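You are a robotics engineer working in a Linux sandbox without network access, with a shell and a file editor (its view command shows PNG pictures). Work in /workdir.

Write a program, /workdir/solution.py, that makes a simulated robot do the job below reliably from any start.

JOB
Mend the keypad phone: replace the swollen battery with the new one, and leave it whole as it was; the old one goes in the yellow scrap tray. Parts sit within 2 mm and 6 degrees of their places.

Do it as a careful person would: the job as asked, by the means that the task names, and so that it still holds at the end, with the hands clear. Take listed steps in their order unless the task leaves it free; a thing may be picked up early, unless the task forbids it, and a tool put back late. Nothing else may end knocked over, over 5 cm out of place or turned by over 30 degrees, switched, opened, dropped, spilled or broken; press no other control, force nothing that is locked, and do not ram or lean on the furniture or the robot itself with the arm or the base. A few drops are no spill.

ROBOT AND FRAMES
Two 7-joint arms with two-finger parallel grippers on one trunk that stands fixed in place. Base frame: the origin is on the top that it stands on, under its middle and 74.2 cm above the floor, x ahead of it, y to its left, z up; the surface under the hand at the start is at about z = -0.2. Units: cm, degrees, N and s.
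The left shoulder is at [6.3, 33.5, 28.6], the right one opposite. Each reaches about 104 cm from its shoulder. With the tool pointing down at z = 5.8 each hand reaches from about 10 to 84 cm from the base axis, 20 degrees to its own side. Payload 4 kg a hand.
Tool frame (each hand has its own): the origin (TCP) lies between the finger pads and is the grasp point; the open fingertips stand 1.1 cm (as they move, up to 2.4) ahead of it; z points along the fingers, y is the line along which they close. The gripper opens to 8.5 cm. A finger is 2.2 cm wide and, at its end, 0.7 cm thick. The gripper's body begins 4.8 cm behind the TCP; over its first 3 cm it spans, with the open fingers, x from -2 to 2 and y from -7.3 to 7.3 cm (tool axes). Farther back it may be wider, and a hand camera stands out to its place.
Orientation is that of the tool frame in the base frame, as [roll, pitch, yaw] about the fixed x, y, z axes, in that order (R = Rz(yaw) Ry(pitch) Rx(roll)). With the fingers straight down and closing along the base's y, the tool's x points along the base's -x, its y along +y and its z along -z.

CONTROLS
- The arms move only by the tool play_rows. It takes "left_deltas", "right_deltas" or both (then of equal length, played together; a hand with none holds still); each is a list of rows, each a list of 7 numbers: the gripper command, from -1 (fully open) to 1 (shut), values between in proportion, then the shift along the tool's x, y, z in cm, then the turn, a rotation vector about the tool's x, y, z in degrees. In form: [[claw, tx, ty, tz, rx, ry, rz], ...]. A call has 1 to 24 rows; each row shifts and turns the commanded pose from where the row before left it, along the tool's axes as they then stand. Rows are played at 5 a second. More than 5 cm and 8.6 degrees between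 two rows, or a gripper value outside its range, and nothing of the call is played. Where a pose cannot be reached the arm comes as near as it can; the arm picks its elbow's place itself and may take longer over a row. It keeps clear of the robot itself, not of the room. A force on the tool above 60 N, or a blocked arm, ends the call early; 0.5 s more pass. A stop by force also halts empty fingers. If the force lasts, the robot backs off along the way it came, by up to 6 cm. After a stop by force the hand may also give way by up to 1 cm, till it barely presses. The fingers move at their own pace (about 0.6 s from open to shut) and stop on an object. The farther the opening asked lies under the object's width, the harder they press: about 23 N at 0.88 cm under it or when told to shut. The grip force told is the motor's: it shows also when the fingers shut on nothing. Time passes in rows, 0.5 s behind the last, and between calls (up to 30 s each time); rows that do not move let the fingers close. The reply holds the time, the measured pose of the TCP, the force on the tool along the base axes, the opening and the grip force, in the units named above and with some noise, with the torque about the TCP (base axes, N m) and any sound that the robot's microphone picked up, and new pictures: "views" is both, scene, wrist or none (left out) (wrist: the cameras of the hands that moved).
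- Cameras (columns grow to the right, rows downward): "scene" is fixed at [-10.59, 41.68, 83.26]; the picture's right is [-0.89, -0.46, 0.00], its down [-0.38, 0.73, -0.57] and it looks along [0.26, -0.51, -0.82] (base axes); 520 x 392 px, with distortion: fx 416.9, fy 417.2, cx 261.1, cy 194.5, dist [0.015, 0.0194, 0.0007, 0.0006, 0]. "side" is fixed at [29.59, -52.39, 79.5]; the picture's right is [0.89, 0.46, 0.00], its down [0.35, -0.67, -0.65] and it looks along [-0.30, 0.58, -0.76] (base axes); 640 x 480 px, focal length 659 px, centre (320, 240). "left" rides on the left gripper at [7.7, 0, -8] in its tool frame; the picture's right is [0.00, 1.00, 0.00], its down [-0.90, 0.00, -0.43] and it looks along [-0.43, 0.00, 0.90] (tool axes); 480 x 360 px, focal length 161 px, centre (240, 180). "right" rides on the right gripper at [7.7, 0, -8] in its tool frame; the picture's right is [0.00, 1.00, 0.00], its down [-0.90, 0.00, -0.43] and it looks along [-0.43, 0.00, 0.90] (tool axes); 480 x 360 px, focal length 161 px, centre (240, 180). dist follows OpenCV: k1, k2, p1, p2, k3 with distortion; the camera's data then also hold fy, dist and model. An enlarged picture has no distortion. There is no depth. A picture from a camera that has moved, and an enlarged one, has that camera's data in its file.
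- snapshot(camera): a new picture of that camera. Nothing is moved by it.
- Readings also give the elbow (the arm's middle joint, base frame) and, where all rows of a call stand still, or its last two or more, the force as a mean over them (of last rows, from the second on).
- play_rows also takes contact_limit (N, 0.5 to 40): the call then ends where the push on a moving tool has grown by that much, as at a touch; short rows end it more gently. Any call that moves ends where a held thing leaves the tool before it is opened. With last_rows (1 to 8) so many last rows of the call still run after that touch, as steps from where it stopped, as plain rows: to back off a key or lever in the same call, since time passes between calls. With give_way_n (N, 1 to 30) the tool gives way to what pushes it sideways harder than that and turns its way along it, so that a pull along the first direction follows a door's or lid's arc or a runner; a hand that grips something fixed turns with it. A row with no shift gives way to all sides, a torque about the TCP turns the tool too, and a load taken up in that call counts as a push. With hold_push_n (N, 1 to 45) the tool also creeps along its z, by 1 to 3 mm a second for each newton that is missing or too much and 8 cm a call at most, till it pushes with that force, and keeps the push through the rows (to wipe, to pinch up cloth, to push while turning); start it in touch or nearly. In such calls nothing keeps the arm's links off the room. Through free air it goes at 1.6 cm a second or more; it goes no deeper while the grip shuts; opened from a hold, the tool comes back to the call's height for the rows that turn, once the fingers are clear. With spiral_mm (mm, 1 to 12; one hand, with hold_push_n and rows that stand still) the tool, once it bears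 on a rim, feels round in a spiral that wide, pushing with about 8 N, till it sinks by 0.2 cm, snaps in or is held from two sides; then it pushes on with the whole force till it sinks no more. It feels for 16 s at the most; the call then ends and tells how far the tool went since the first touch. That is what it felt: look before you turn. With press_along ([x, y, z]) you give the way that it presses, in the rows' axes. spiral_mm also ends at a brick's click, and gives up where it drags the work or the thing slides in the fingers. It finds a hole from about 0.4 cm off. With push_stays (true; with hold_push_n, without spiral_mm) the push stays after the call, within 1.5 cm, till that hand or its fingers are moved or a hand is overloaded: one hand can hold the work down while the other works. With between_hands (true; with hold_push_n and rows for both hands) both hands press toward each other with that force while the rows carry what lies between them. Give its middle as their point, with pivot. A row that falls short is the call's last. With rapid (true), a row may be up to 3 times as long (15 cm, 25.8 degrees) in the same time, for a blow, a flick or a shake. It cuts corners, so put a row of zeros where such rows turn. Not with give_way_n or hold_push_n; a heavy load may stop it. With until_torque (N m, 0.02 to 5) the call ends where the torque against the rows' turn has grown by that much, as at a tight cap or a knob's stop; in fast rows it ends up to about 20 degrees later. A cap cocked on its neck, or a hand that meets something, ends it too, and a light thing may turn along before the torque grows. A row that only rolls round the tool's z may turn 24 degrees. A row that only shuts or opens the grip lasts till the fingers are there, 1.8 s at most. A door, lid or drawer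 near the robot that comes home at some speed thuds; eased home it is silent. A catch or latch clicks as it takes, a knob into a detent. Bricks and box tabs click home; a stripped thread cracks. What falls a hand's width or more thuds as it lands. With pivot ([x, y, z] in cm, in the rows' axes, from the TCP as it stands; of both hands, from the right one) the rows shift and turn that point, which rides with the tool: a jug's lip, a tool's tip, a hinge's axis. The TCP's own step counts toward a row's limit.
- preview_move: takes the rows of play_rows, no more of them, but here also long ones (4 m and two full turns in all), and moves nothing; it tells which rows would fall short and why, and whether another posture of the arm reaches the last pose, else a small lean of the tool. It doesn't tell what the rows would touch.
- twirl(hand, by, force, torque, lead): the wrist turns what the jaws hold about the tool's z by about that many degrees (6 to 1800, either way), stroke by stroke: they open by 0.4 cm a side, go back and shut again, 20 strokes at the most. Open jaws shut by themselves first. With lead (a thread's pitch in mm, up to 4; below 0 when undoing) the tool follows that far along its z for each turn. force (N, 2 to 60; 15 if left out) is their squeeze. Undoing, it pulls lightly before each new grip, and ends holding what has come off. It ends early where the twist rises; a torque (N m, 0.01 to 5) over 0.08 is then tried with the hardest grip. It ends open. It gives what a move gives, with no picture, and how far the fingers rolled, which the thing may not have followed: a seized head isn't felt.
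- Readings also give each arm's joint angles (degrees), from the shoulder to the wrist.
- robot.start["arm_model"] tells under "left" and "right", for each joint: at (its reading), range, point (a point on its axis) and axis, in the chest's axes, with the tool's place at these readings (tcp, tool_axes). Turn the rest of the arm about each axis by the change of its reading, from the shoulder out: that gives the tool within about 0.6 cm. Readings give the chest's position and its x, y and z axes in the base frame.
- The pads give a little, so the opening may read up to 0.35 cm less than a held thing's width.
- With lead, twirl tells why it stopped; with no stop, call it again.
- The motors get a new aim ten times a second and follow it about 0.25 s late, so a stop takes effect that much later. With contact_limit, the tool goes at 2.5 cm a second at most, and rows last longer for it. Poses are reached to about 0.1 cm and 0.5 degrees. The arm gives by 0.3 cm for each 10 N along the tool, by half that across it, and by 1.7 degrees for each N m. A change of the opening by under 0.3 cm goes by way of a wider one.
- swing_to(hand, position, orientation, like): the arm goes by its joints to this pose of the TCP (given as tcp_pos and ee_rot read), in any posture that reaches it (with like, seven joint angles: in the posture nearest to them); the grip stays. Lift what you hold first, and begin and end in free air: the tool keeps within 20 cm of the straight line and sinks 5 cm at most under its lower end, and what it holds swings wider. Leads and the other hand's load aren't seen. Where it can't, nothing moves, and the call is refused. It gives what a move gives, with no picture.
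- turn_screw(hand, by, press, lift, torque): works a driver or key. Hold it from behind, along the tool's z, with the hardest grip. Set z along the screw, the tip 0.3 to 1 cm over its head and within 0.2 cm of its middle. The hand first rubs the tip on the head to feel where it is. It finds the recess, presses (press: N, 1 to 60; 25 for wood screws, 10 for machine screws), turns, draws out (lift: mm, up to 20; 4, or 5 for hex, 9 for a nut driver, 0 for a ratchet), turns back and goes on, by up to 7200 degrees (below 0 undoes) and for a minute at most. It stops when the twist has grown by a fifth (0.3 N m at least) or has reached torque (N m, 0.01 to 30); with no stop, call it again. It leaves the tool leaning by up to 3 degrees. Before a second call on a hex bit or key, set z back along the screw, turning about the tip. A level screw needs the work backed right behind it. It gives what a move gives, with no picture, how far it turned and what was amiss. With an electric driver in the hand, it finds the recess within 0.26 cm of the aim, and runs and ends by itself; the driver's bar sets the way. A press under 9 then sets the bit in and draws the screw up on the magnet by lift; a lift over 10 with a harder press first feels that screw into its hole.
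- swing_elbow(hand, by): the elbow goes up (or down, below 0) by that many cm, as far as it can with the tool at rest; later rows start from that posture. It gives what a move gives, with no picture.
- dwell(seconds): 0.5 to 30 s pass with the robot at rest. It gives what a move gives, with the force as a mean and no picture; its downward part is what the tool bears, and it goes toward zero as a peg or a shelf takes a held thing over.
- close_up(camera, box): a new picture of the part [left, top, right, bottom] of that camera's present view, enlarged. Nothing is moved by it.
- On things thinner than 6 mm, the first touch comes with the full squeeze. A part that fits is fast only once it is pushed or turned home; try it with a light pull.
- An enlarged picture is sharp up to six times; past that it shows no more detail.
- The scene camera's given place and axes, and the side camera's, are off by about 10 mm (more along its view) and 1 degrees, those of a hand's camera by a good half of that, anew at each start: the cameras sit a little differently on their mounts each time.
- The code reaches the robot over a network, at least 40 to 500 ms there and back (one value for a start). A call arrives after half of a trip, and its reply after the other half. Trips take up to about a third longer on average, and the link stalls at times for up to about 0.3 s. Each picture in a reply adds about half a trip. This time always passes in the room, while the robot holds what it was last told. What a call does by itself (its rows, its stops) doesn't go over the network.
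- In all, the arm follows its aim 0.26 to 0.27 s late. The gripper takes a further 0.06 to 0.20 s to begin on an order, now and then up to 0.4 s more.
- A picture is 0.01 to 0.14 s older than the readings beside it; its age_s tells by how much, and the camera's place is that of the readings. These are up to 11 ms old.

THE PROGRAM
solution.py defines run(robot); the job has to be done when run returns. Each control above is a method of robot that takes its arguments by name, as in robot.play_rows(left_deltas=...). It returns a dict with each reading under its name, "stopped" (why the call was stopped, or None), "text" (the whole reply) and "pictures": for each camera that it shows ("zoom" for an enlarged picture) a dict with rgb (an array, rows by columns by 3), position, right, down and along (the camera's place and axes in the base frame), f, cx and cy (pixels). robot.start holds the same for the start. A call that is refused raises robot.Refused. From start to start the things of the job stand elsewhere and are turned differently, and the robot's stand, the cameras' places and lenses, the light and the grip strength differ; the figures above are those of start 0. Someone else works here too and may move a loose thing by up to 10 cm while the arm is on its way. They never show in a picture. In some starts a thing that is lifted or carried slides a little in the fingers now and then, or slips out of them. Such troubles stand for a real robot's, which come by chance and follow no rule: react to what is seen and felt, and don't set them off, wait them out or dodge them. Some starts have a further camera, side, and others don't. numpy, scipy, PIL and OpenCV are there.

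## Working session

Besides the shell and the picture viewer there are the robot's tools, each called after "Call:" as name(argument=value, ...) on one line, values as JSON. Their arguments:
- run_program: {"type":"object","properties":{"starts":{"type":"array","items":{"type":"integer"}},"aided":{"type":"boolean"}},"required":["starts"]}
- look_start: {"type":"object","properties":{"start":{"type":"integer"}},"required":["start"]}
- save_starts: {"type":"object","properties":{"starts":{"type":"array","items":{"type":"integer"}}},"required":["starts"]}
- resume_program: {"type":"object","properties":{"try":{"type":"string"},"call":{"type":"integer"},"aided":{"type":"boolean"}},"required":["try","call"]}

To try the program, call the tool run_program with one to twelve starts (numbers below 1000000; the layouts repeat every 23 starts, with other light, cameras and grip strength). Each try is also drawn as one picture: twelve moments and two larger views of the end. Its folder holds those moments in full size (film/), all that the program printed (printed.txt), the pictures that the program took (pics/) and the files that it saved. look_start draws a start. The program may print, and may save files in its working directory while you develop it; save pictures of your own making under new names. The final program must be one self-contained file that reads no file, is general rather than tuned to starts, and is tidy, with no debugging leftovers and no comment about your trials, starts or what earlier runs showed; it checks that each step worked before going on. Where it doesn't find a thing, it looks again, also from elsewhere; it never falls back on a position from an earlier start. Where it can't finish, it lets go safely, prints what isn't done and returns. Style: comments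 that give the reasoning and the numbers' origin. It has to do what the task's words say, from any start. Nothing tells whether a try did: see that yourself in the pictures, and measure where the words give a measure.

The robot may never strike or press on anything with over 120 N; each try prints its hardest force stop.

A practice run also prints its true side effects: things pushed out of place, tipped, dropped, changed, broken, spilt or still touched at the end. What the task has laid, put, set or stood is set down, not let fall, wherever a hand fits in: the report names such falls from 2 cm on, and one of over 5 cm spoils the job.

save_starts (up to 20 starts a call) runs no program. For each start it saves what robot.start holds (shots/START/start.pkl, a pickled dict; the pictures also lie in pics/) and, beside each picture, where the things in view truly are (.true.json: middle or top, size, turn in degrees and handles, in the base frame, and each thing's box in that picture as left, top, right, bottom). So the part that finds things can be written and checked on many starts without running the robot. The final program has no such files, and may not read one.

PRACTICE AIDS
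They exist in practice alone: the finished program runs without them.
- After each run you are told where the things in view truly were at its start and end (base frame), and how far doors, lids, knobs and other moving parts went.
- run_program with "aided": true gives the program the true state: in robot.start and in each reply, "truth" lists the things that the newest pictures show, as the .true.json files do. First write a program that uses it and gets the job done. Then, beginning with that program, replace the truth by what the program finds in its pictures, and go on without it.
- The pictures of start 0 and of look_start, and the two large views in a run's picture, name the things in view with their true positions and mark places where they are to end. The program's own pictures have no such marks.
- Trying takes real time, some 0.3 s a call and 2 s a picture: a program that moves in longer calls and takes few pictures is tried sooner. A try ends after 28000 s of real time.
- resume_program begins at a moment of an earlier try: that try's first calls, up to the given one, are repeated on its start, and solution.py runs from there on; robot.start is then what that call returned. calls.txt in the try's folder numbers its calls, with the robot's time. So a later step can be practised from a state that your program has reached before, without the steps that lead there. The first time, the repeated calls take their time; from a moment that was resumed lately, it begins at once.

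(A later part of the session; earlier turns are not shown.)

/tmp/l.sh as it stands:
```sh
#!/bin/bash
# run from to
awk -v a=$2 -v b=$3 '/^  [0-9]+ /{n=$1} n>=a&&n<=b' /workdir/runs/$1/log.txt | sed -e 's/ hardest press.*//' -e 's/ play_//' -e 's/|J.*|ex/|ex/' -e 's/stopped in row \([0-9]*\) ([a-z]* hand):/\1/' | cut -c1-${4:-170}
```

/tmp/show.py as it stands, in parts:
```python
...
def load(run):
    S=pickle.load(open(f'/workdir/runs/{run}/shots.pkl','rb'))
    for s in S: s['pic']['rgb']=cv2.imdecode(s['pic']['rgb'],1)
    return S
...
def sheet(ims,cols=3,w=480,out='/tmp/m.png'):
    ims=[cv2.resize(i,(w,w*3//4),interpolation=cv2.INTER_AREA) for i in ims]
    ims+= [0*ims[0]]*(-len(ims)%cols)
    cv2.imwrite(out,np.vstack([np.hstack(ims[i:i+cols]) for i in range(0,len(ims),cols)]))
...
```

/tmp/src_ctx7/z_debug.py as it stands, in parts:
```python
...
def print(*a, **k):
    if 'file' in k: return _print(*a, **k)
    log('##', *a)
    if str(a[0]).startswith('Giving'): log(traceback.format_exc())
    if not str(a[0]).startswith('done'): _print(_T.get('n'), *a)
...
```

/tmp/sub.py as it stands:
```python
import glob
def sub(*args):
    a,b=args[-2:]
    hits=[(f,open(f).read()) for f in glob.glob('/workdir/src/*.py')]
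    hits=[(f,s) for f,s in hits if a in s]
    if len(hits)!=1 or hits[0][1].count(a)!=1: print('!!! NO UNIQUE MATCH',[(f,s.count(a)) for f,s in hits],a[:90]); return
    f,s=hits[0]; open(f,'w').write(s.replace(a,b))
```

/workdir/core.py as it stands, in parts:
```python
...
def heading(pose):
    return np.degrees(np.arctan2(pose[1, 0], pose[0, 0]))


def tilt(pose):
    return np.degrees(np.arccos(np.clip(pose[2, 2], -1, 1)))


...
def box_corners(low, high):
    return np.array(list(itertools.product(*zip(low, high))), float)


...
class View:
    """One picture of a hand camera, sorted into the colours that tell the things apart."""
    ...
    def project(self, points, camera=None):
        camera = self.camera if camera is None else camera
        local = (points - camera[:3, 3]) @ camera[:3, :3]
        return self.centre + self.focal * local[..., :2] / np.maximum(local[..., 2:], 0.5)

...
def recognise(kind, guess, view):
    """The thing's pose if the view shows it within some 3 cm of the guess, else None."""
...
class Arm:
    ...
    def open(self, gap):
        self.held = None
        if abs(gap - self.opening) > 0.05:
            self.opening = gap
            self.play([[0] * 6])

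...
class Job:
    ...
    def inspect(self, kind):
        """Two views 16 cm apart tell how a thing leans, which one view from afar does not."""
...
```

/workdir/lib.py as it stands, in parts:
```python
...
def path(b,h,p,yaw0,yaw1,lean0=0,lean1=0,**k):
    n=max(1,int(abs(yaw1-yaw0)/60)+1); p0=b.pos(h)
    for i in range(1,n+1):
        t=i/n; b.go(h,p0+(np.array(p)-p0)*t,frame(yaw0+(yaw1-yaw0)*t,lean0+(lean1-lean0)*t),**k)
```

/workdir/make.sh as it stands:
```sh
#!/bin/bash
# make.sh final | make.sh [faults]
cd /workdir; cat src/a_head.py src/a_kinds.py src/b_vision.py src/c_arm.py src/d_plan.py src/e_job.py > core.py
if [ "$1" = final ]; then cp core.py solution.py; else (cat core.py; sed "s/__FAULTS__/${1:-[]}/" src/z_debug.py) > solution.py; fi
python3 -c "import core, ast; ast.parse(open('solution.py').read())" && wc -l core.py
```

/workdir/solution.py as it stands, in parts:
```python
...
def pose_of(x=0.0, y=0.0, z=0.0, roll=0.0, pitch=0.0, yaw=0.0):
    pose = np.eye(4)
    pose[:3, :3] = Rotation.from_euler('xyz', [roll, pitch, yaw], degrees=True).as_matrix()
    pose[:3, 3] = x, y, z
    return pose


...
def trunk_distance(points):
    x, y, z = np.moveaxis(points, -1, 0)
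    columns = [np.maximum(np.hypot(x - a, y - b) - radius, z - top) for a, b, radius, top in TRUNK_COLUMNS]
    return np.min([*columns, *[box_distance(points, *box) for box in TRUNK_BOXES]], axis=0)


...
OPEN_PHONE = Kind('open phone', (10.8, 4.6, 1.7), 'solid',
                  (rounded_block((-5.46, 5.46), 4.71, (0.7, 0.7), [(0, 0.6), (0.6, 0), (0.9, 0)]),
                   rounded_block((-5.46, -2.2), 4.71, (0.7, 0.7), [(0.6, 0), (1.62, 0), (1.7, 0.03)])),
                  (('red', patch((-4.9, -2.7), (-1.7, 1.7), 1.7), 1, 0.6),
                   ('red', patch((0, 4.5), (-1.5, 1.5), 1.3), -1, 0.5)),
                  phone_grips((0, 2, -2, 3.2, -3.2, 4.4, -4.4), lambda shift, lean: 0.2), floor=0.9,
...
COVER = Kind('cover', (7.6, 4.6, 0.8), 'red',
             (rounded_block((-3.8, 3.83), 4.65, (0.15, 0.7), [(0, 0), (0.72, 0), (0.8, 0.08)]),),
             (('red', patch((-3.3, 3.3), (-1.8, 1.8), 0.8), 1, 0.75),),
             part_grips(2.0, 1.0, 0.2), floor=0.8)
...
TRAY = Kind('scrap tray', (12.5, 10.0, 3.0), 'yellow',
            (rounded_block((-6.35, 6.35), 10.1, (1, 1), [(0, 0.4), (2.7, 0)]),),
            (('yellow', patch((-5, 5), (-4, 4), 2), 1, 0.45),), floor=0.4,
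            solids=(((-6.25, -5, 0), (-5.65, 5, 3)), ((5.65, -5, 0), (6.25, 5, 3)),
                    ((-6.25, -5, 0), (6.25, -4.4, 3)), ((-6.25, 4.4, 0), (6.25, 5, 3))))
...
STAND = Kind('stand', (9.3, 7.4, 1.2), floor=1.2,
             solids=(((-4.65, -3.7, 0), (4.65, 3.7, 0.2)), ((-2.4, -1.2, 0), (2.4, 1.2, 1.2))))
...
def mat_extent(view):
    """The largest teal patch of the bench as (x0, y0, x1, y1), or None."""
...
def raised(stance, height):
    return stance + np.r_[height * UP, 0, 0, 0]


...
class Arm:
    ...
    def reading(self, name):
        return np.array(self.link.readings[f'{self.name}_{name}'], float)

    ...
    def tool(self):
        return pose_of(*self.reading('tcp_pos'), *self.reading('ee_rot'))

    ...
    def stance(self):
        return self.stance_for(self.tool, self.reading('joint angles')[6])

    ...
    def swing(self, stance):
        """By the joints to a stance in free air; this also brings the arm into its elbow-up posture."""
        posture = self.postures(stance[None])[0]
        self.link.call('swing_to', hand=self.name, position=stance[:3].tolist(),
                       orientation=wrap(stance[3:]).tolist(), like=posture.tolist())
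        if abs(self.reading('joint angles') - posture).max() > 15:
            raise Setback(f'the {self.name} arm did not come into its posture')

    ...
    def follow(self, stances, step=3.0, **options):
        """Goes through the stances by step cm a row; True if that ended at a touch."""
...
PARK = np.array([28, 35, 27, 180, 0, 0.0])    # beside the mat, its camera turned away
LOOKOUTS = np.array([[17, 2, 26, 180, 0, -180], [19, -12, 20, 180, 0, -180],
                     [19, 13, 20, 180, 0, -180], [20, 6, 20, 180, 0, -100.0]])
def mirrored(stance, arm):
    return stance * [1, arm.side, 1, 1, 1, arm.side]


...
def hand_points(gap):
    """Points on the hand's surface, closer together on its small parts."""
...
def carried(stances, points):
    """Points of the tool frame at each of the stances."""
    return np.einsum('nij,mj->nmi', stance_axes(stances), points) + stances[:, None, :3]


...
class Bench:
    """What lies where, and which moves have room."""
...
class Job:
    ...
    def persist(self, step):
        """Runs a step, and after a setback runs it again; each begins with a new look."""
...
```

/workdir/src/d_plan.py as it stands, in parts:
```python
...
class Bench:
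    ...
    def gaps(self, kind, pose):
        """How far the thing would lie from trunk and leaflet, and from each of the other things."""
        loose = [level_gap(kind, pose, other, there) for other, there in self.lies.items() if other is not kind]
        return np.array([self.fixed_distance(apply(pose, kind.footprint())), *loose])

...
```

View /tmp/m.png

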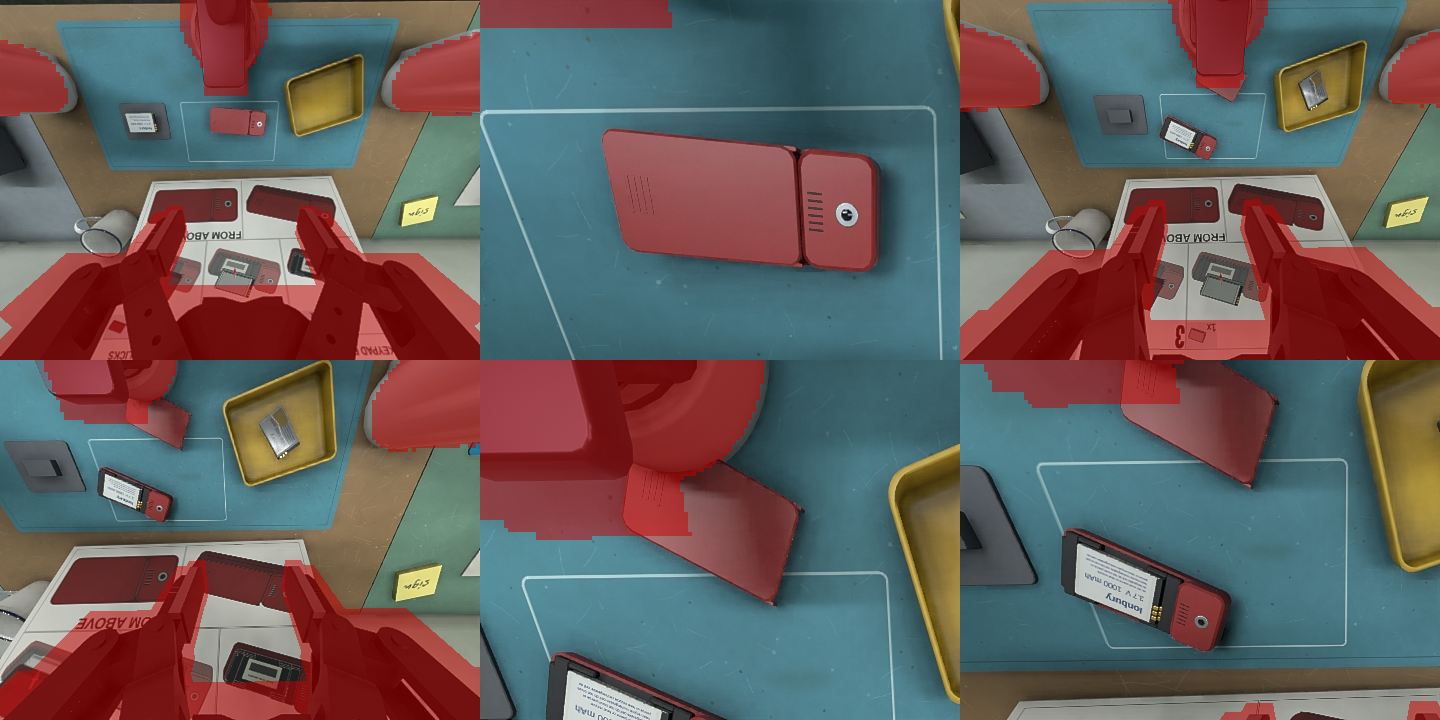

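```bash
cd /workdir; cat > /tmp/v2.py <<'E'
import sys; sys.path.insert(0,'/tmp'); sys.path.insert(0,'/workdir')
import pickle,cv2,numpy as np,core
from show import sheet
S=pickle.load(open('/workdir/runs/053_start155/shots.pkl','rb')); ims=[]
box=eval(sys.argv[1]); mount={a:[s for s in S if s['arm']==a][-1]['mount'] for a in ('left','right')}
sel=[n for n,s in enumerate(S[:80]) if s['kind'] is None]
print(sel)
for n in (62,73,74,63):
    s=S[n]; s['pic']['rgb']=cv2.imdecode(s['pic']['rgb'],1); v=core.View(s['pic'],s['tool'],s['gap'],mount[s['arm']]); print(n,v.camera[:3,3].round(1))
    im=cv2.resize(s['pic']['rgb'][...,::-1].copy(),None,fx=2,fy=2,interpolation=cv2.INTER_CUBIC)
    c=core.box_corners(*box); p=(v.project(c)*2).astype(int)
    for i in range(8):
        for j in range(i):
            if (c[i]!=c[j]).sum()==1: cv2.line(im,tuple(map(int,p[i])),tuple(map(int,p[j])),(0,255,0),1)
    if n in (62,): im=im[:300,300:700]
    if n in (73,): im=im[:300,0:400]
    ims.append(im)
sheet(ims,cols=2,w=560)
E
python3 /tmp/v2.py "((0,-2.4,7.2),(7.8,2.4,9.6))"
```

```text
[0, 1, 9, 11, 13, 62, 68, 73]
62 [ 9.8 -2.2 32.6]
73 [12.  12.  26.6]
74 [12.  12.  26.6]
63 [ 9.8 -2.2 32.6]
```

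View /tmp/m.png

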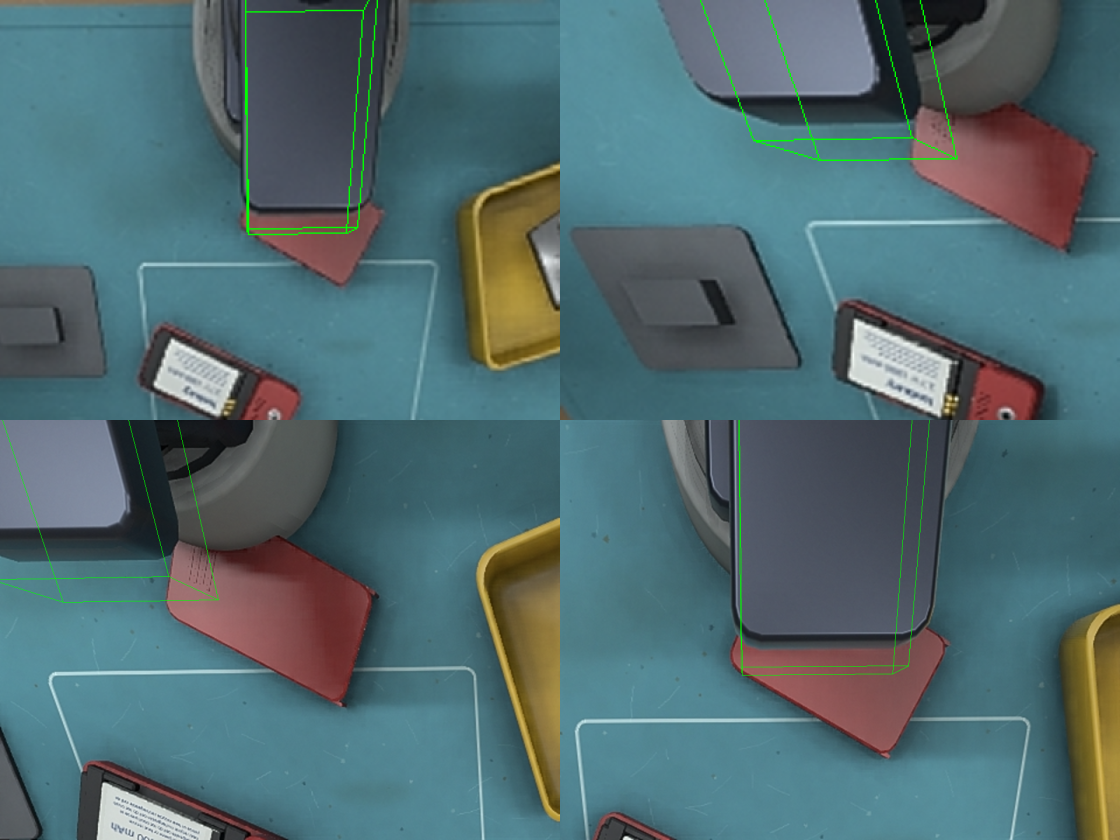

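```bash
cd /workdir; cat > /tmp/v3.py <<'E'
import sys; sys.path.insert(0,'/tmp'); sys.path.insert(0,'/workdir')
import pickle,cv2,numpy as np,core
np.set_printoptions(precision=2,suppress=True)
S=pickle.load(open('/workdir/runs/053_start155/shots.pkl','rb'))
mount={a:[s for s in S if s['arm']==a][-1]['mount'] for a in ('left','right')}
def V(n):
    s=S[n]; s['pic']['rgb']=cv2.imdecode(s['pic']['rgb'],1); return core.View(s['pic'],s['tool'],s['gap'],mount[s['arm']])
def at(v,p,z):
    r=v.camera[:3,:3]@np.r_[(np.array(p)-v.centre)/v.focal,1]; e=v.camera[:3,3]; return (e+r*(z-e[2])/r[2])[:2]
a,b,c=V(63),V(74),V(73)
for z in (8,9,9.8,10.5,11,11.5,12,13):
    print(z,'63 front',at(a,((830-560)*6/7,(634-420)*6/7),z),'right',at(a,((932-560)*6/7,(560-420)*6/7),z),'left',at(a,((735-560)*6/7,(560-420)*6/7),z),
     '| 74 front',at(b,(50*6/7,(528-420)*6/7),z),'right',at(b,(122*6/7,(470-420)*6/7),z),'lowfront',at(b,(60*6/7,(561-420)*6/7),z),'lowright',at(b,(170*6/7,(490-420)*6/7),z),'|73 left',at(c,((672-560)/2.8,30/2.8),z))
E
python3 /tmp/v3.py; grep -n "8\.3\|plate" /workdir/geo.py /workdir/lib.py /workdir/opt.py /workdir/tri.py | head
```

```text
8 63 front [6.82 0.27] right [5.04 3.14] left [ 4.99 -2.57] | 74 front [ 6.28 -1.48] right [5.1  0.98] lowfront [ 7.02 -1.5 ] lowright [5.53 2.15] |73 left [ 4.69 -4.98]
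9 63 front [6.94 0.17] right [5.23 2.92] left [ 5.19 -2.55] | 74 front [ 6.59 -0.76] right [5.47 1.57] lowfront [ 7.28 -0.78] lowright [5.87 2.67] |73 left [ 5.08 -4.07]
9.8 63 front [7.04 0.09] right [5.39 2.75] left [ 5.35 -2.54] | 74 front [ 6.83 -0.18] right [5.77 2.04] lowfront [ 7.49 -0.2 ] lowright [6.15 3.09] |73 left [ 5.4  -3.34]
10.5 63 front [7.12 0.02] right [5.53 2.6 ] left [ 5.49 -2.53] | 74 front [7.05 0.32] right [6.03 2.45] lowfront [7.68 0.3 ] lowright [6.39 3.46] |73 left [ 5.67 -2.7 ]
11 63 front [ 7.19 -0.03] right [5.62 2.49] left [ 5.58 -2.52] | 74 front [7.2  0.68] right [6.21 2.75] lowfront [7.81 0.67] lowright [6.56 3.73] |73 left [ 5.86 -2.25]
11.5 63 front [ 7.25 -0.08] right [5.72 2.38] left [ 5.68 -2.51] | 74 front [7.35 1.04] right [6.39 3.04] lowfront [7.95 1.03] lowright [6.74 3.99] |73 left [ 6.06 -1.79]
12 63 front [ 7.31 -0.13] right [5.82 2.28] left [ 5.78 -2.5 ] | 74 front [7.5  1.41] right [6.58 3.34] lowfront [8.08 1.39] lowright [6.91 4.25] |73 left [ 6.26 -1.34]
13 63 front [ 7.43 -0.23] right [6.01 2.06] left [ 5.98 -2.48] | 74 front [7.81 2.13] right [6.95 3.93] lowfront [8.35 2.11] lowright [7.26 4.78] |73 left [ 6.65 -0.42]
/workdir/geo.py:25:    return dict(plate=dbox(P,np.array([-11,-2.8,7]),np.array([8.3,2.8,9.8])).min(),
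/workdir/tri.py:17:    print('plate -y corner',tri([ray(c7,(1592-960)/2,318/2),ray(c12,752/2,(1225-720)/2),ray(z6,(1703-1280)*k,(610-480)*k),ray(z5,(972-640)*k,(695-480)*k)]))
/workdir/tri.py:18:    print('plate +y corner',tri([ray(c7,(1585-960)/2,405/2),ray(z6,(1645-1280)*k,(553-480)*k),ray(z5,(940-640)*k,(765-480)*k)]))
```

```bash
cd /workdir; cat > /tmp/v4.py <<'E'
import sys,glob; sys.path.insert(0,'/tmp'); sys.path.insert(0,'/workdir')
import pickle,cv2,numpy as np,core
from show import sheet
ims=[]; box=eval(sys.argv[1])
for run in sys.argv[2:]:
    S=pickle.load(open(glob.glob(f'/workdir/runs/*_start{run}')[-1]+'/shots.pkl','rb'))
    mount={a:[s for s in S if s['arm']==a][-1]['mount'] for a in ('left','right')}
    s=S[0]; s['pic']['rgb']=cv2.imdecode(s['pic']['rgb'],1); v=core.View(s['pic'],s['tool'],s['gap'],mount[s['arm']])
    k=3; im=cv2.resize(s['pic']['rgb'][...,::-1].copy(),None,fx=k,fy=k,interpolation=cv2.INTER_CUBIC)
    c=core.box_corners(*box); p=(v.project(c)*k).astype(int)
    for i in range(8):
        for j in range(i):
            if (c[i]!=c[j]).sum()==1: cv2.line(im,tuple(map(int,p[i])),tuple(map(int,p[j])),(0,255,0),1)
    im=im[0:360,440:920].copy(); cv2.putText(im,run,(5,25),0,.9,(255,255,255),2); ims.append(im)
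sheet(ims,cols=4,w=300)
E
python3 /tmp/v4.py "((0,-2.5,8.4),(7.1,2.5,10.6))" 149 150 151 152 153 154 155 156 157 158 159 160
```

```text
(no output)
```

View /tmp/m.png

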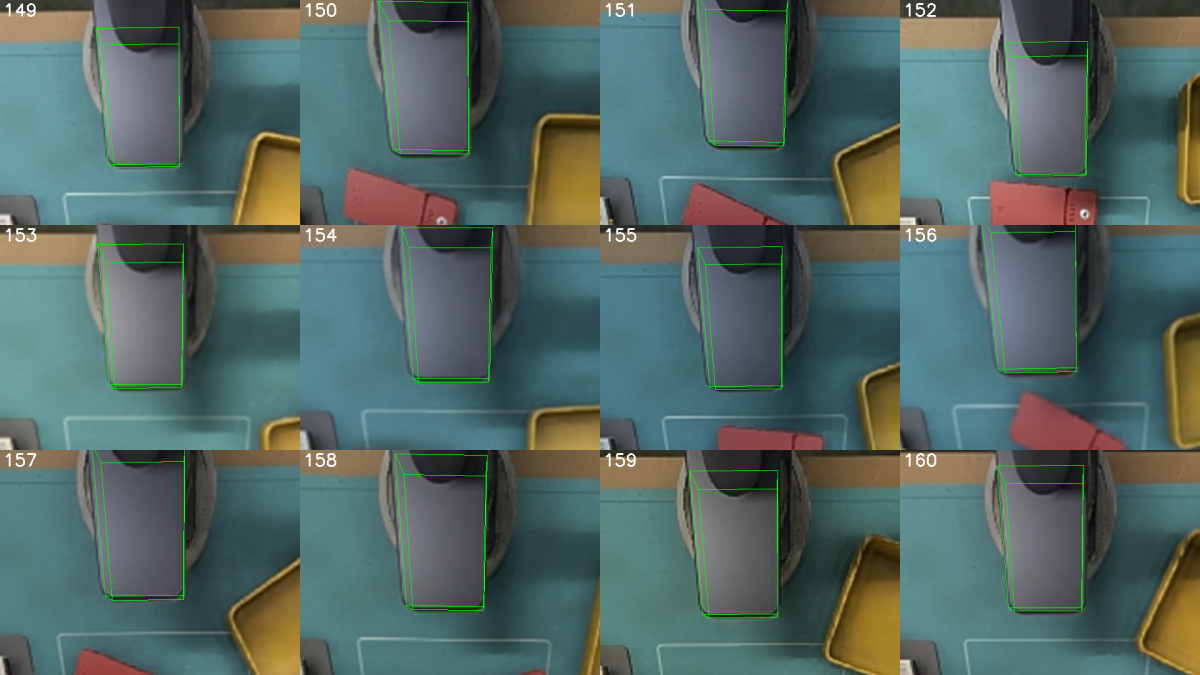

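```bash
cd /workdir; python3 - <<'E'
import sys; sys.path.insert(0,'/tmp')
from sub import sub
sub("TRUNK_BOXES = [((-11, -2.8, 6.8), (8.3, 2.8, 9.8)),","TRUNK_BOXES = [((-11, -2.6, 8.3), (7.3, 2.6, 10.7)),")
sub("for z in (9.8, 8, 6.8, 4.5, 2)","for z in (10.7, 9.5, 8.3, 6, 4, 2)")
E
./make.sh final; cat >> solution.py <<'E'


def run(robot):
    job = Job(robot)
    for arm in (job.right, job.left):
        if arm.stance[0] > PARK[0] + 3:
            arm.follow([np.r_[PARK[0], arm.stance[1], PARK[2] + 7, arm.stance[3:]]])
        arm.swing(mirrored(PARK, arm))
    arm = job.left
    arm.swing(mirrored(LOOKOUTS[0], arm)); arm.open(5.7)
    for name, st in (('upright', [16, 0, 4.5, 180, 0, -180]), ('side', [16, 0, 4.5, 180, 0, -90]), ('lean', [16, 0, 4.5, 180, 20, -180]),('lean', [16, 0, 4.5, 180, -20, -180])):
        st = np.array(st, float)
        arm.follow([raised(st, 8), st])
        step = np.array([-0.5, 0, 0]) @ arm.tool[:3, :3]
        r = robot.preview_move(left_deltas=[[0, *map(float, step), 0, 0, 0]] * 22)
        print(name, r['text'][:330].replace('\n', ' '))
        print([round(float(trunk_distance(carried((st - [0.5 * k, 0, 0, 0, 0, 0])[None], hand_points(5.7))).min()), 1) for k in range(1, 23)])
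        arm.follow([raised(st, 8)])
E
```

```text
1650 core.py
```

Call:
run_program(starts=[160], aided=true)

```text
start 160: the program ran to its end; ended at 47 s after 18 calls; force stops 0; side effects: none; picture: runs/054_start160/film.png
truly, at the start (base frame, cm): red keypad phone middle [19.2, -1.8, 0.9], turned -90.0 degrees; new battery middle [12.5, -17.0, 1.5], turned -90.0 degrees; battery cover middle [19.2, -3.4, 1.3], turned -90.0 degrees; leaflet middle [34.3, 4.0, 13.1], turned -88.0 degrees; enamel mug middle [37.0, -31.0, 3.8], turned -125.0 degrees
truly, at the end (base frame, cm): red keypad phone middle [19.2, -1.8, 0.9], turned -90.0 degrees; new battery middle [12.5, -17.0, 1.5], turned -90.0 degrees; battery cover middle [19.2, -3.4, 1.3], turned -90.0 degrees; scrap top [7.6, 15.3, 0.4], turned -113.0 degrees; leaflet middle [34.3, 4.0, 13.1], turned -88.0 degrees; yellow scrap tray middle [7.6, 15.3, 1.5], turned -113.0 degrees; enamel mug middle [37.0, -31.0, 3.8], turned -125.0 degrees; bench supply middle [12.9, -51.5, 6.6], turned -90.0 degrees; red plug middle [-5.5, -47.0, 0.3], turned 0.0 degrees
upright left hand would fall short: row 12, 13, 14, 15, 16, 17, 18, 19, 20, 21, 22 (row 12: the arm would meet the robot's body; short by 0.4 cm and 0.0 degrees; no clear posture reaches the last pose from here)
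[1.8, 1.8, 1.8, 1.8, 1.3, 0.8, 0.3, -0.2, -0.7, -1.2, -1.7, -2.2, -2.2, -2.2, -2.2, -2.2, -2.2, -2.2, -2.2, -2.2, -2.2, -2.2]
side left hand would fall short: row 14, 15, 16, 17, 18, 19, 20, 21, 22 (row 14: the arm would meet the robot's body; short by 0.5 cm and 0.0 degrees; no clear posture reaches the last pose from here)
[1.4, 0.9, 0.4, -0.1, -0.5, -0.5, -0.5, -0.5, -0.5, -0.8, -1.2, -1.2, -1.2, -1.2, -1.2, -1.5, -2.0, -2.5, -3.0, -3.5, -4.0, -4.5]
lean left hand would fall short: row 4, 5, 6, 7, 8, 9, 10, 11, 12, 13, 14, 15, 16, 17, 18, 19, 20, 21, 22 (row 4: the arm would meet the robot's body; short by 0.4 cm and 0.0 degrees; no clear posture reaches the last pose from here)
[-0.9, -1.0, -1.5, -2.0, -2.2, -2.2, -2.2, -2.2, -2.2, -2.2, -2.2, -2.2, -2.2, -2.2, -2.2, -2.2, -2.2, -2.2, -2.2, -2.2, -2.2, -2.2]
lean left hand would fall short: row 21, 22 (row 21: the arm would meet the robot's body; short by 0.5 cm and 0.0 degrees; no clear posture reaches the last pose from here)
[5.0, 4.9, 4.7, 4.5, 4.3, 4.1, 3.6, 3.1, 2.6, 2.1, 1.6, 1.1, 0.6, 0.1, -0.4, -0.9, -1.4, -1.9, -2.2, -2.2, -2.2, -2.2]
```

```bash
cd /workdir; ./make.sh; cat /tmp/p10.py; (python3 /tmp/p10.py 0 > /tmp/o1.txt & python3 /tmp/p10.py 1 > /tmp/o2.txt; wait); cat /tmp/o1.txt /tmp/o2.txt | cut -c1-200;  (python3 /tmp/p.py 0 > /tmp/o1.txt & python3 /tmp/p.py 1 > /tmp/o2.txt; wait); cat /tmp/o1.txt /tmp/o2.txt
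```

```text
1650 core.py
import sys; sys.path.insert(0,'/tmp')
from p import *
def g(m,job,b):
    if not m: return None
    a=m.arm; way,room=b.route(a,m.kind,m.grip,a.stance_for(b.lies[m.kind]@m.grip),a.stance_for(m.goal@m.grip))
    return '%s sh %.1f room %.1f len %d'%(a.name[0],m.grip[0,3],room,len(way))
for s in range(int(sys.argv[1]),23,2):
    job,b=setup(s); home=b.lies[PHONE]; arms=[job.left,job.right]
    if job.suits(home,TIGHT): print(s,'suits'); continue
    free=[q for q in WORK_PLACES if b.is_free(PHONE,q,1.0)]; goals=list(itertools.islice((q for q in free if job.suits(q,ROOMY)),2))
    m=b.plan(PHONE,goals,arms,PHONE.grips); o=g(m,job,b); b.lies[PHONE]=WORK_PLACES[0]; del b.lies[NEW_BATTERY]
    print(s,o,'| back',g(b.plan(PHONE,[home],arms,PHONE.grips),job,b),flush=True)
if sys.argv[1]=='0':
    job,b=setup(14); home=b.lies[PHONE]; b.lies[PHONE]=pose_of(16.3,-7.7,yaw=-176); del b.lies[NEW_BATTERY]
    print('129',g(b.plan(PHONE,[home],[job.left,job.right],PHONE.grips),job,b))
0 r sh -4.7 room 1.0 len 7 | back r sh -4.7 room 1.0 len 7
2 l sh 0.0 room 1.7 len 4 | back l sh 0.0 room 1.7 len 4
4 l sh 0.0 room 1.7 len 8 | back l sh 0.0 room 1.7 len 8
6 l sh 0.0 room 0.8 len 14 | back l sh 0.0 room 0.8 len 14
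8 l sh 2.0 room 0.7 len 6 | back l sh 2.0 room 0.7 len 6
10 l sh 2.0 room 1.1 len 8 | back l sh 2.0 room 1.1 len 8
12 l sh 4.6 room 1.0 len 6 | back l sh 4.6 room 1.0 len 6
14 l sh 5.1 room 0.5 len 7 | back l sh 5.1 room 0.5 len 7
16 l sh 0.0 room 1.3 len 4 | back l sh 0.0 room 1.3 len 4
18 l sh -4.2 room 1.5 len 9 | back l sh -4.2 room 1.5 len 9
20 l sh 0.0 room 1.0 len 11 | back l sh 0.0 room 1.0 len 11
22 l sh 0.0 room 1.4 len 5 | back l sh 0.0 room 1.4 len 5
129 None
1 l sh 4.7 room 0.9 len 6 | back l sh 4.7 room 0.9 len 6
3 l sh 0.0 room 0.9 len 9 | back l sh 0.0 room 0.9 len 9
5 r sh -5.3 room 0.3 len 11 | back r sh -5.3 room 0.3 len 11
7 l sh 4.6 room 0.7 len 6 | back l sh 4.6 room 0.7 len 6
9 l sh -4.2 room 1.7 len 5 | back l sh -4.2 room 1.7 len 5
11 l sh -4.2 room 1.1 len 6 | back l sh -4.2 room 1.1 len 6
13 l sh -4.2 room 1.1 len 6 | back l sh -4.2 room 1.1 len 6
15 l sh 0.0 room 2.2 len 8 | back l sh 0.0 room 2.2 len 8
17 l sh -4.2 room 0.8 len 10 | back l sh -4.2 room 0.8 len 10
19 l sh -4.2 room 1.3 len 5 | back l sh -4.2 room 1.3 len 5
21 l sh 0.0 room 1.4 len 9 | back l sh 0.0 room 1.4 len 9
0 tray [ 5.  14.7] cover (array([14.7,  6.2]), -115) 0.4s back r scrap ('r', -115) new l
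2 tray [13.3 14. ] cover (array([ 2.7, 16.2]), -115) 7.6s back r scrap ('r', -145) new l
4 tray [ 4.8 13.8] cover (array([14.7,  6.2]), -115) 0.3s back r scrap ('r', -145) new l
6 tray [ 3.5 15.5] cover (array([14.7,  6.2]), -115) 0.3s back r scrap ('r', -145) new l
8 tray [ 9.2 18.5] cover (array([14.7,  6.2]), -115) 0.3s back r scrap ('r', -145) new l
10 tray [10.5 16.1] cover (array([18.2,  6.2]), -175) 1.4s back r scrap ('r', -145) new l
12 tray [ 8.7 14.6] cover (array([18.2,  6.2]), -175) 1.1s back r scrap ('r', -145) new l
14 tray [ 3.9 17.9] cover (array([14.7,  6.2]), -115) 0.3s back r scrap ('r', -145) new l
16 tray [13.5 13.3] cover (array([ 3.2, 16.2]), -115) 6.5s back r scrap ('r', -145) new l
18 tray [ 6.8 17.1] cover (array([14.7,  6.2]), -115) 0.3s back r scrap ('r', -145) new l
20 tray [ 8.5 19.1] cover (array([14.7,  6.2]), -115) 0.3s back r scrap ('r', -145) new l
22 tray [ 7.6 15.3] cover (array([14.7,  6.2]), -115) 0.3s back r scrap ('r', -145) new l
1 tray [10.1 16.2] cover (array([14.7,  6.2]), -115) 0.3s back r scrap ('r', -145) new l
3 tray [ 9.6 18.7] cover (array([14.7,  6.2]), -115) 0.3s back r scrap ('r', -145) new l
5 tray [ 4.8 14.5] cover (array([14.7,  6.2]), -115) 0.3s back r scrap ('r', -145) new l
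7 tray [ 2.7 14.1] cover (array([14.7,  6.2]), -115) 0.3s back r scrap ('r', -145) new l
9 tray [ 8.6 13.8] cover (array([18.2, 11.2]), -175) 3.7s back r scrap ('r', -145) new l
11 tray [10.1 14.7] cover (array([ 0.2, 18.2]), -85) 13.8s back r scrap ('r', -145) new l
13 tray [ 9.2 14.7] cover (array([17.7,  6.2]), 155) 1.6s back r scrap ('r', -145) new l
15 tray [13.4 17.3] cover (array([15.7,  6.2]), -175) 1.0s back r scrap ('r', -145) new l
17 tray [ 8.7 17.2] cover (array([14.7,  6.2]), -115) 0.3s back r scrap ('r', -145) new l
19 tray [ 8.3 14.2] cover (array([18.2,  7.2]), -115) 0.4s back r scrap ('r', -145) new l
21 tray [ 7.3 14.2] cover (array([15.7,  7.2]), -115) 0.4s back r scrap ('r', -145) new l
```

```bash
cd /workdir; cat > /tmp/v5.py <<'E'
import sys,glob; sys.path.insert(0,'/tmp'); sys.path.insert(0,'/workdir')
import pickle,cv2,numpy as np,time, core, core_old
np.set_printoptions(precision=2,suppress=True)
NAMES = {'phone': 'red keypad phone', 'open phone': 'red keypad phone', 'cover': 'battery cover', 'scrap tray': 'yellow scrap tray'}
def K(m): return {k.name:k for k in (m.PHONE,m.OPEN_PHONE,m.COVER,m.NEW_BATTERY,m.OLD_BATTERY,m.TRAY)}
n=0
for run in sys.argv[1:]:
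  S=pickle.load(open(f'/workdir/runs/{run}/shots.pkl','rb'))
  for i,s in enumerate(S[:90]):
    if s['kind'] is None or s['held']: continue
    s['pic']['rgb']=cv2.imdecode(s['pic']['rgb'],1); out=[]
    for m in (core_old,core):
        v=m.View(s['pic'],s['tool'],s['gap'],s['mount']); out.append(m.recognise(K(m)[s['kind']],s['pose'],v))
    n+=1; a,b=out
    if (a is None)!=(b is None) or a is not None and np.abs(a-b).max()>0.05:
        t=(s['truth'] or {}).get(NAMES.get(s['kind'],s['kind']))
        print(run[-3:],i,s['kind'],*[None if p is None else np.r_[p[:3,3],core.heading(p),core.tilt(p)] for p in out],t and (t['centre'],t['yaw']),flush=True)
print(n)
E
(python3 /tmp/v5.py 053_start155 053_start152 053_start150 > /tmp/o1.txt & python3 /tmp/v5.py 052_start143 052_start145 053_start154 > /tmp/o2.txt; wait); cat /tmp/o1.txt /tmp/o2.txt; sed -n 178,186p runs/053_start155/calls.txt | cut -c1-120
```

```text
155 63 cover None [   6.53    1.29    0.33 -117.25    0.  ] ([6.7, 1.2, 0.4], -117.0)
155 69 cover None [   6.54    1.28    0.32 -117.25    0.  ] ([6.7, 1.2, 0.4], -117.0)
155 74 cover [   6.47    1.13   -0.09 -117.1     2.95] [   6.44    1.09   -0.03 -117.3     0.  ] ([6.7, 1.2, 0.4], -117.0)
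155 80 cover None [   6.59    1.29    0.15 -117.53    7.28] ([6.7, 1.2, 0.4], -117.0)
155 82 cover None [   6.55    1.27    0.38 -117.25    0.  ] ([6.7, 1.2, 0.4], -117.0)
155 86 cover None [   6.59    1.29    0.15 -117.53    7.28] ([6.7, 1.2, 0.4], -117.0)
155 88 cover None [   6.54    1.28    0.36 -117.26    0.  ] ([6.7, 1.2, 0.4], -117.0)
187
218
178 336.8 s close_up
179 340.1 s play_rows
180 342.9 s play_rows
181 344.5 s play_rows
182 345.6 s play_rows
183 347.5 s play_rows
184 351.3 s play_rows
185 351.5 s close_up
186 352.8 s close_up
```

```bash
cd /workdir; cat > /tmp/resume_tail.py <<'E'


class Proxy:
    def __init__(self, robot):
        self._r = robot; pics = {}
        for c in ('left', 'right'):
            r = robot.snapshot(camera=c); pics.update(r['pictures'])
        r = robot.dwell(seconds=0.5)
        self.start = {**r, 'pictures': pics}
    def __getattr__(self, n): return getattr(self._r, n)
def _run(robot):
    job = Job(Proxy(robot)); job.phone = OPEN_PHONE; job.arm = job.right
    job.bench = b = Bench(__MAT__)
    for a, m in __MOUNTS__.items():
        arm = getattr(job, a); arm.mount = np.array(m); arm.calibrated = True; arm.opening = float(arm.reading('finger_gap'))
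    b.lies = {TRAY: pose_of(8.66, 17.36, yaw=-72.6), OPEN_PHONE: pose_of(16.53, -4.53, yaw=-115.7), STAND: pose_of(12.5, -17, yaw=-90), COVER: pose_of(14.6, 5.9, yaw=-115.4)}
    job.home = pose_of(12.5, 1.6, yaw=-96)
    for step in (job.put_cover_on, job.put_phone_back, job.park): job.persist(step)
E
cat > /tmp/mkres.py <<'E'
import pickle,sys; sys.path.insert(0,'/workdir'); import cv2,core
S=pickle.load(open('/workdir/runs/053_start155/shots.pkl','rb'))
mount={a:[s for s in S if s['arm']==a][-1]['mount'].tolist() for a in ('left','right')}
s=S[62]; s['pic']['rgb']=cv2.imdecode(s['pic']['rgb'],1); mat=tuple(map(float,core.mat_extent(core.View(s['pic'],s['tool'],s['gap'],s['mount'])))); print(mat)
open('/workdir/solution.py','a').write(open('/tmp/resume_tail.py').read().replace('__MAT__',repr(mat)).replace('__MOUNTS__',repr(mount)))
E
./make.sh; python3 /tmp/mkres.py
```

```text
1650 core.py
(-3.0, -27.75, 22.5, 28.0)
```

Call:
resume_program(try="053_start155", call=184, aided=true)

```text
start 155: the program ran to its end; ended at 517 s after 81 calls; force stops 0; side effects: none; picture: runs/055_start155/film.png
truly, at the start (base frame, cm): red keypad phone middle [12.5, 1.6, 0.9], turned -96.0 degrees; new battery middle [12.5, -17.0, 1.5], turned -90.0 degrees; battery cover middle [12.4, 0.0, 1.3], turned -96.0 degrees; scrap top [8.7, 17.2, 0.4], turned -73.0 degrees; leaflet middle [34.8, 2.4, 13.1], turned -89.0 degrees; enamel mug middle [37.0, -31.0, 3.8], turned -125.0 degrees; yellow scrap tray middle [8.7, 17.2, 1.5], turned -73.0 degrees; sticky notes middle [35.0, 48.0, 0.3], turned -73.0 degrees
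truly, at the end (base frame, cm): red keypad phone middle [12.5, 1.7, 0.9], turned -96.0 degrees; new battery middle [12.3, 0.2, 1.2], turned -96.0 degrees; battery cover middle [12.3, 0.1, 1.3], turned -96.0 degrees; swollen battery middle [8.6, 17.3, 0.7], turned -146.0 degrees; scrap top [8.7, 17.2, 0.4], turned -73.0 degrees; enamel mug middle [37.0, -31.0, 3.8], turned -125.0 degrees; bench supply middle [12.9, -51.5, 6.6], turned -90.0 degrees; sticky notes middle [35.0, 48.0, 0.3], turned -73.0 degrees; yellow scrap tray middle [8.7, 17.2, 1.5], turned -73.0 degrees; leaflet middle [34.8, 2.4, 13.1], turned -89.0 degrees; back shell middle [4.2, 57.5, 1.4], turned -90.0 degrees; red plug middle [-5.5, -47.0, 0.3], turned 0.0 degrees
cpu 25 looks 19 elbow 14
```

```bash
cd /workdir; /tmp/l.sh 055_start155 0 40 170 | cut -c1-170
```

```text
  1 350s r 16.98 -1.87 25.91 | 180.0 0.2 179.9 |F -0.1 |g 5.49 0.0 |ex 8 
  2 LOOK #0 scrap tray
    SEE scrap tray (8.67 17.36 -0.03 | -0.0 0.0 -72.6) TRUE (8.7 17.2 0.0 | tilt 0 yaw -73.0) match 0.96 signs [0.82]
    FIT scrap tray (8.68 17.33 -0.00 | -0.0 0.0 -72.5) from (8.67 17.36 0.00 | 0.0 0.0 -72.6) TRUE (8.7 17.2 0.0 | tilt 0 yaw -73.0) match 0.94 shows 0.37
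  3 LOOK #1 open phone
    SEE open phone (16.51 -4.56 0.03 | 0.0 -0.0 -115.3) TRUE (16.6 -4.6 0.0 | tilt 0 yaw -115.0) match 1.00 signs [0.96 0.31]
    FIT open phone (16.52 -4.57 0.00 | 0.0 -0.0 -115.4) from (16.51 -4.56 0.00 | 0.0 0.0 -115.3) TRUE (16.6 -4.6 0.0 | tilt 0 yaw -115.0) match 1.00 shows 0.19
  4 LOOK #2 cover
    SEE cover None TRUE (6.6 1.2 0.0 | tilt 0 yaw -116.0) 
  5 LOOK #3 None
  6 LOOK #4 cover
    SEE cover (6.55 1.29 0.34 | -0.0 -0.0 -116.4) TRUE (6.6 1.2 0.0 | tilt 0 yaw -116.0) match 0.93 signs [0.98]
    FIT cover (6.56 1.35 0.00 | -0.0 -0.0 -116.5) from (6.55 1.29 0.00 | 0.0 0.0 -116.4) TRUE (6.6 1.2 0.0 | tilt 0 yaw -116.0) match 0.97 shows 0.23
  7 LOOK #5 cover
    SEE cover (6.55 1.29 0.34 | -0.0 -0.0 -116.5) TRUE (6.6 1.2 0.0 | tilt 0 yaw -116.0) match 0.93 signs [0.99]
    FIT cover (6.56 1.35 0.00 | -0.0 -0.0 -116.5) from (6.55 1.29 0.00 | 0.0 0.0 -116.5) TRUE (6.6 1.2 0.0 | tilt 0 yaw -116.0) match 0.97 shows 0.24
    PLAN None 0.1s
    PLAN None 0.1s
  8 358s r 19.88 9.51 13.83 | -179.6 0.1 -179.6 |F 0.1 |g 5.49 0.1 |ex 13 
  9 LOOK #6 cover
  10 361s r 19.91 -6.96 14.06 | 179.7 -0.2 179.9 |F 0.1 |g 5.49 0.1 |ex 11 
  11 LOOK #7 cover
    FIT cover (6.58 1.28 0.15 | 6.4 1.7 -116.7) from (6.56 1.35 0.00 | -0.0 -0.0 -116.5) TRUE (6.6 1.2 0.0 | tilt 0 yaw -116.0) match 0.85 shows 0.21
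    PLAN None 2.0s
    PLAN_DRAG ('right', '(-2.69 -0.04 3.43 | 180.0 20.0 168.0)', '(15.00 5.25 0.00 | 0.0 0.0 -116.7)') 10.4s
  12 375s r 19.91 -6.91 14.03 | 179.9 -0.2 179.9 |F 0.3 |g 1.02 0.2 |ex 11 
  13 381s r 9.11 5.32 9.14 | -179.9 19.8 51.2 |F -0.6 |g 1.02 0.2 |ex 5 
  14 384s r 7.78 3.75 4.84 | -179.7 20.1 51.3 |F 0.3 |g 1.02 0.2 |ex 5 
  15 385s r 7.63 3.75 4.56 | 179.9 20.1 51.4 |F -1.0 |g 1.02 0.1 |ex 5 
  16 386s r 7.81 3.72 4.29 | 179.9 20.1 51.4 |F 0.5 |g 1.02 0.0 |ex 5 
  17 388s r 7.8 3.72 3.9 | 179.9 20.1 51.4 |F -0.4 |g 1.02 0.0 |ex 5 
  18 389s r 7.69 3.64 3.54 | 179.9 20.1 51.4 |F -0.8 |g 1.02 0.1 |ex 5 
  19 390s r 7.73 3.76 3.43 | 180.0 20.0 50.9 |F 2.9 |g 1.02 0.0 |ex 5 
  20 392s r 7.76 3.75 3.44 | -179.9 20.0 51.3 |F 1.7 |g 1.02 0.0 |ex 5 3 touch
    LOWER -0.14436387747810464 0.0s
  21 397s r 14.2 6.79 3.41 | -179.9 20.0 51.2 |F 5.8 |g 0.93 0.1 |ex 9 
  22 400s r 16.36 7.75 2.86 | -179.9 20.0 51.3 |F 1.3 |g 0.98 0.0 |ex 10 
  23 402s r 17.6 9.27 8.51 | -179.9 19.9 51.3 |F -0.4 |g 0.98 0.1 |ex 10 
  24 406s r 17.12 -1.98 25.89 | 179.9 -0.1 -179.9 |F 0.1 |g 0.98 0.1 |ex 8 
  25 LOOK #8 scrap tray
    SEE scrap tray (8.65 17.36 -0.03 | -0.0 0.0 -72.7) TRUE (8.7 17.2 0.0 | tilt 0 yaw -73.0) match 0.95 signs [0.82]
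    FIT scrap tray (8.65 17.33 -0.00 | -0.0 0.0 -72.6) from (8.65 17.36 0.00 | 0.0 0.0 -72.7) TRUE (8.7 17.2 0.0 | tilt 0 yaw -73.0) match 0.93 shows 0.37
  26 LOOK #9 open phone
    SEE open phone (16.49 -4.57 -0.01 | 0.0 -0.0 -115.3) TRUE (16.6 -4.6 0.0 | tilt 0 yaw -115.0) match 1.00 signs [0.96 0.31]
    FIT open phone (16.49 -4.57 -0.00 | 0.0 -0.0 -115.3) from (16.49 -4.57 0.00 | 0.0 0.0 -115.3) TRUE (16.6 -4.6 0.0 | tilt 0 yaw -115.0) match 1.00 shows 0.19
  27 LOOK #10 cover
    SEE cover (12.40 4.17 -0.02 | 0.0 0.0 -116.0) TRUE (12.5 4.1 0.0 | tilt 0 yaw -116.0) match 0.98 signs [1.]
    FIT cover (12.40 4.17 -0.00 | 0.0 -0.0 -116.0) from (12.40 4.17 0.00 | 0.0 0.0 -116.0) TRUE (12.5 4.1 0.0 | tilt 0 yaw -116.0) match 0.98 shows 0.25
    PLAN ('right', '(0.00 0.00 2.37 | 180.0 0.0 180.0)', '(15.80 -6.01 0.90 | 0.0 -0.0 -115.3)') 0.2s
  28 411s r 17.11 -1.96 25.9 | -180.0 -0.1 180.0 |F 0.3 |g 5.76 0.0 |ex 8 
  29 416s r 12.21 4.04 8.62 | 179.9 -0.1 64.1 |F -0.6 |g 5.76 0.1 |ex 7 
  30 LOOK #11 cover
    SEE cover (12.29 3.95 -0.13 | 0.0 0.0 -115.9) TRUE (12.5 4.1 0.0 | tilt 0 yaw -116.0) match 0.97 signs [0.98]
    FIT cover (12.30 3.97 -0.00 | -0.0 0.0 -115.9) from (12.29 3.95 0.00 | 0.0 0.0 -115.9) TRUE (12.5 4.1 0.0 | tilt 0 yaw -116.0) match 0.97 shows 0.23
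  31 420s r 12.43 4.05 3.55 | 179.9 -0.2 64.1 |F -0.2 |g 5.76 0.1 |ex 9 
  32 420s r 12.38 4.12 3.67 | 179.9 -0.2 64.1 |F 0.7 |g 5.76 0.1 |ex 8 
  33 421s r 12.35 3.99 3.75 | -179.8 0.2 64.0 |F -0.2 |g 5.76 0.0 |ex 9 
  34 424s r 12.28 3.92 2.46 | -179.8 0.2 64.1 |F 0.1 |g 5.76 0.0 |ex 9 
  35 426s r 12.28 3.9 2.45 | 179.9 -0.2 64.1 |F 1.1 |g 4.6 26.5 |ex 9 
  36 427s r 12.26 3.88 3.08 | 179.9 -0.2 64.0 |F -0.6 |g 4.6 26.0 |ex 9 
  37 435s r 14.67 -8.32 4.72 | -179.8 0.1 64.6 |F -1.2 |g 4.6 25.8 |ex 12 
  38 LOOK #12 cover
    FIT cover (14.51 -8.39 2.22 | 0.5 0.7 -115.2) from (14.69 -8.26 2.26 | -0.0 0.1 -115.4) TRUE (14.7 -8.1 2.2 | tilt 0 yaw -115.0) match 0.91 shows 0.24
  39 437s r 14.73 -8.26 5.34 | -179.8 0.2 64.6 |F 0.2 |g 4.6 26.2 |ex 12 
  40 439s r 16.02 -6.02 4.99 | -179.3 1.0 64.7 |F -0.1 |g 4.6 26.4 |ex 12 
```

```bash
cd /workdir; python3 - <<'E'
import sys; sys.path.insert(0,'/tmp')
from sub import sub
sub('''            arm.follow([arm.stance + shift], step=0.3, hold_push_n=5,''','''            # Steps of 0.5 cm fit the longest drag into one call, so that the push is never let up.
            arm.follow([arm.stance + shift], step=0.5, hold_push_n=5,''')
sub('''        alone = kind in self.bench.lies and self.bench.gaps(kind, pose)[1:].min(initial=1) > 0.5
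''','''        alone = kind in self.bench.lies and self.bench.is_alone(kind, pose)
''')
sub('''    def is_free(self, kind, pose, margin):''','''    def is_alone(self, kind, pose):
        """Whether the thing has nothing near it there to lean on."""
        return self.gaps(kind, pose)[1:].min(initial=1) > 0.5

    def is_free(self, kind, pose, margin):''')
sub('''        if kind.is_part:
            self.inspect(kind)''','''        if kind.is_part and not bench.is_alone(kind, bench.lies[kind]):
            self.inspect(kind)''')
E
./make.sh; python3 /tmp/mkres.py
```

```text
1655 core.py
(-3.0, -27.75, 22.5, 28.0)
```

Call:
resume_program(try="053_start155", call=184, aided=true)

```text
start 155: the program ran to its end; ended at 1452 s after 645 calls; force stops 0; side effects: kp door is still touched; picture: runs/056_start155/film.png
truly, at the start (base frame, cm): red keypad phone middle [12.5, 1.6, 0.9], turned -96.0 degrees; new battery middle [12.5, -17.0, 1.5], turned -90.0 degrees; battery cover middle [12.4, 0.0, 1.3], turned -96.0 degrees; scrap top [8.7, 17.2, 0.4], turned -73.0 degrees; leaflet middle [34.8, 2.4, 13.1], turned -89.0 degrees; enamel mug middle [37.0, -31.0, 3.8], turned -125.0 degrees; yellow scrap tray middle [8.7, 17.2, 1.5], turned -73.0 degrees; sticky notes middle [35.0, 48.0, 0.3], turned -73.0 degrees
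truly, at the end (base frame, cm): red keypad phone middle [18.0, -2.1, 0.8], turned -110.0 degrees; new battery middle [17.6, -3.5, 1.2], turned -110.0 degrees; battery cover middle [17.5, -3.7, 1.6], turned 70.0 degrees; swollen battery middle [8.6, 17.3, 0.7], turned -146.0 degrees; scrap top [8.7, 17.2, 0.4], turned -73.0 degrees; leaflet middle [34.8, 2.4, 13.1], turned -89.0 degrees; yellow scrap tray middle [8.7, 17.2, 1.5], turned -73.0 degrees; sticky notes middle [35.0, 48.0, 0.3], turned -73.0 degrees; enamel mug middle [37.0, -31.0, 3.8], turned -125.0 degrees; back shell middle [4.2, 57.5, 1.4], turned -90.0 degrees
89 the cover does not click
150 the cover does not click
209 the cover does not click
277 the cover does not click
339 the cover does not click
402 the cover does not click
461 the cover does not click
525 the cover does not click
583 the cover does not click
642 the cover does not click
Traceback (most recent call last):
  File "solution.py", line 1738, in run
    try: _run(robot)
         ~~~~^^^^^^^
  File "solution.py", line 1791, in _run
    for step in (job.put_cover_on, job.put_phone_back, job.park): job.persist(step)
                                                                  ~~~~~~~~~~~^^^^^^
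  File "solution.py", line 1385, in persist
    raise GiveUp(f'{TRIES} attempts failed')
<run_path>.GiveUp: 10 attempts failed

cpu 134 looks 183 elbow 26
```

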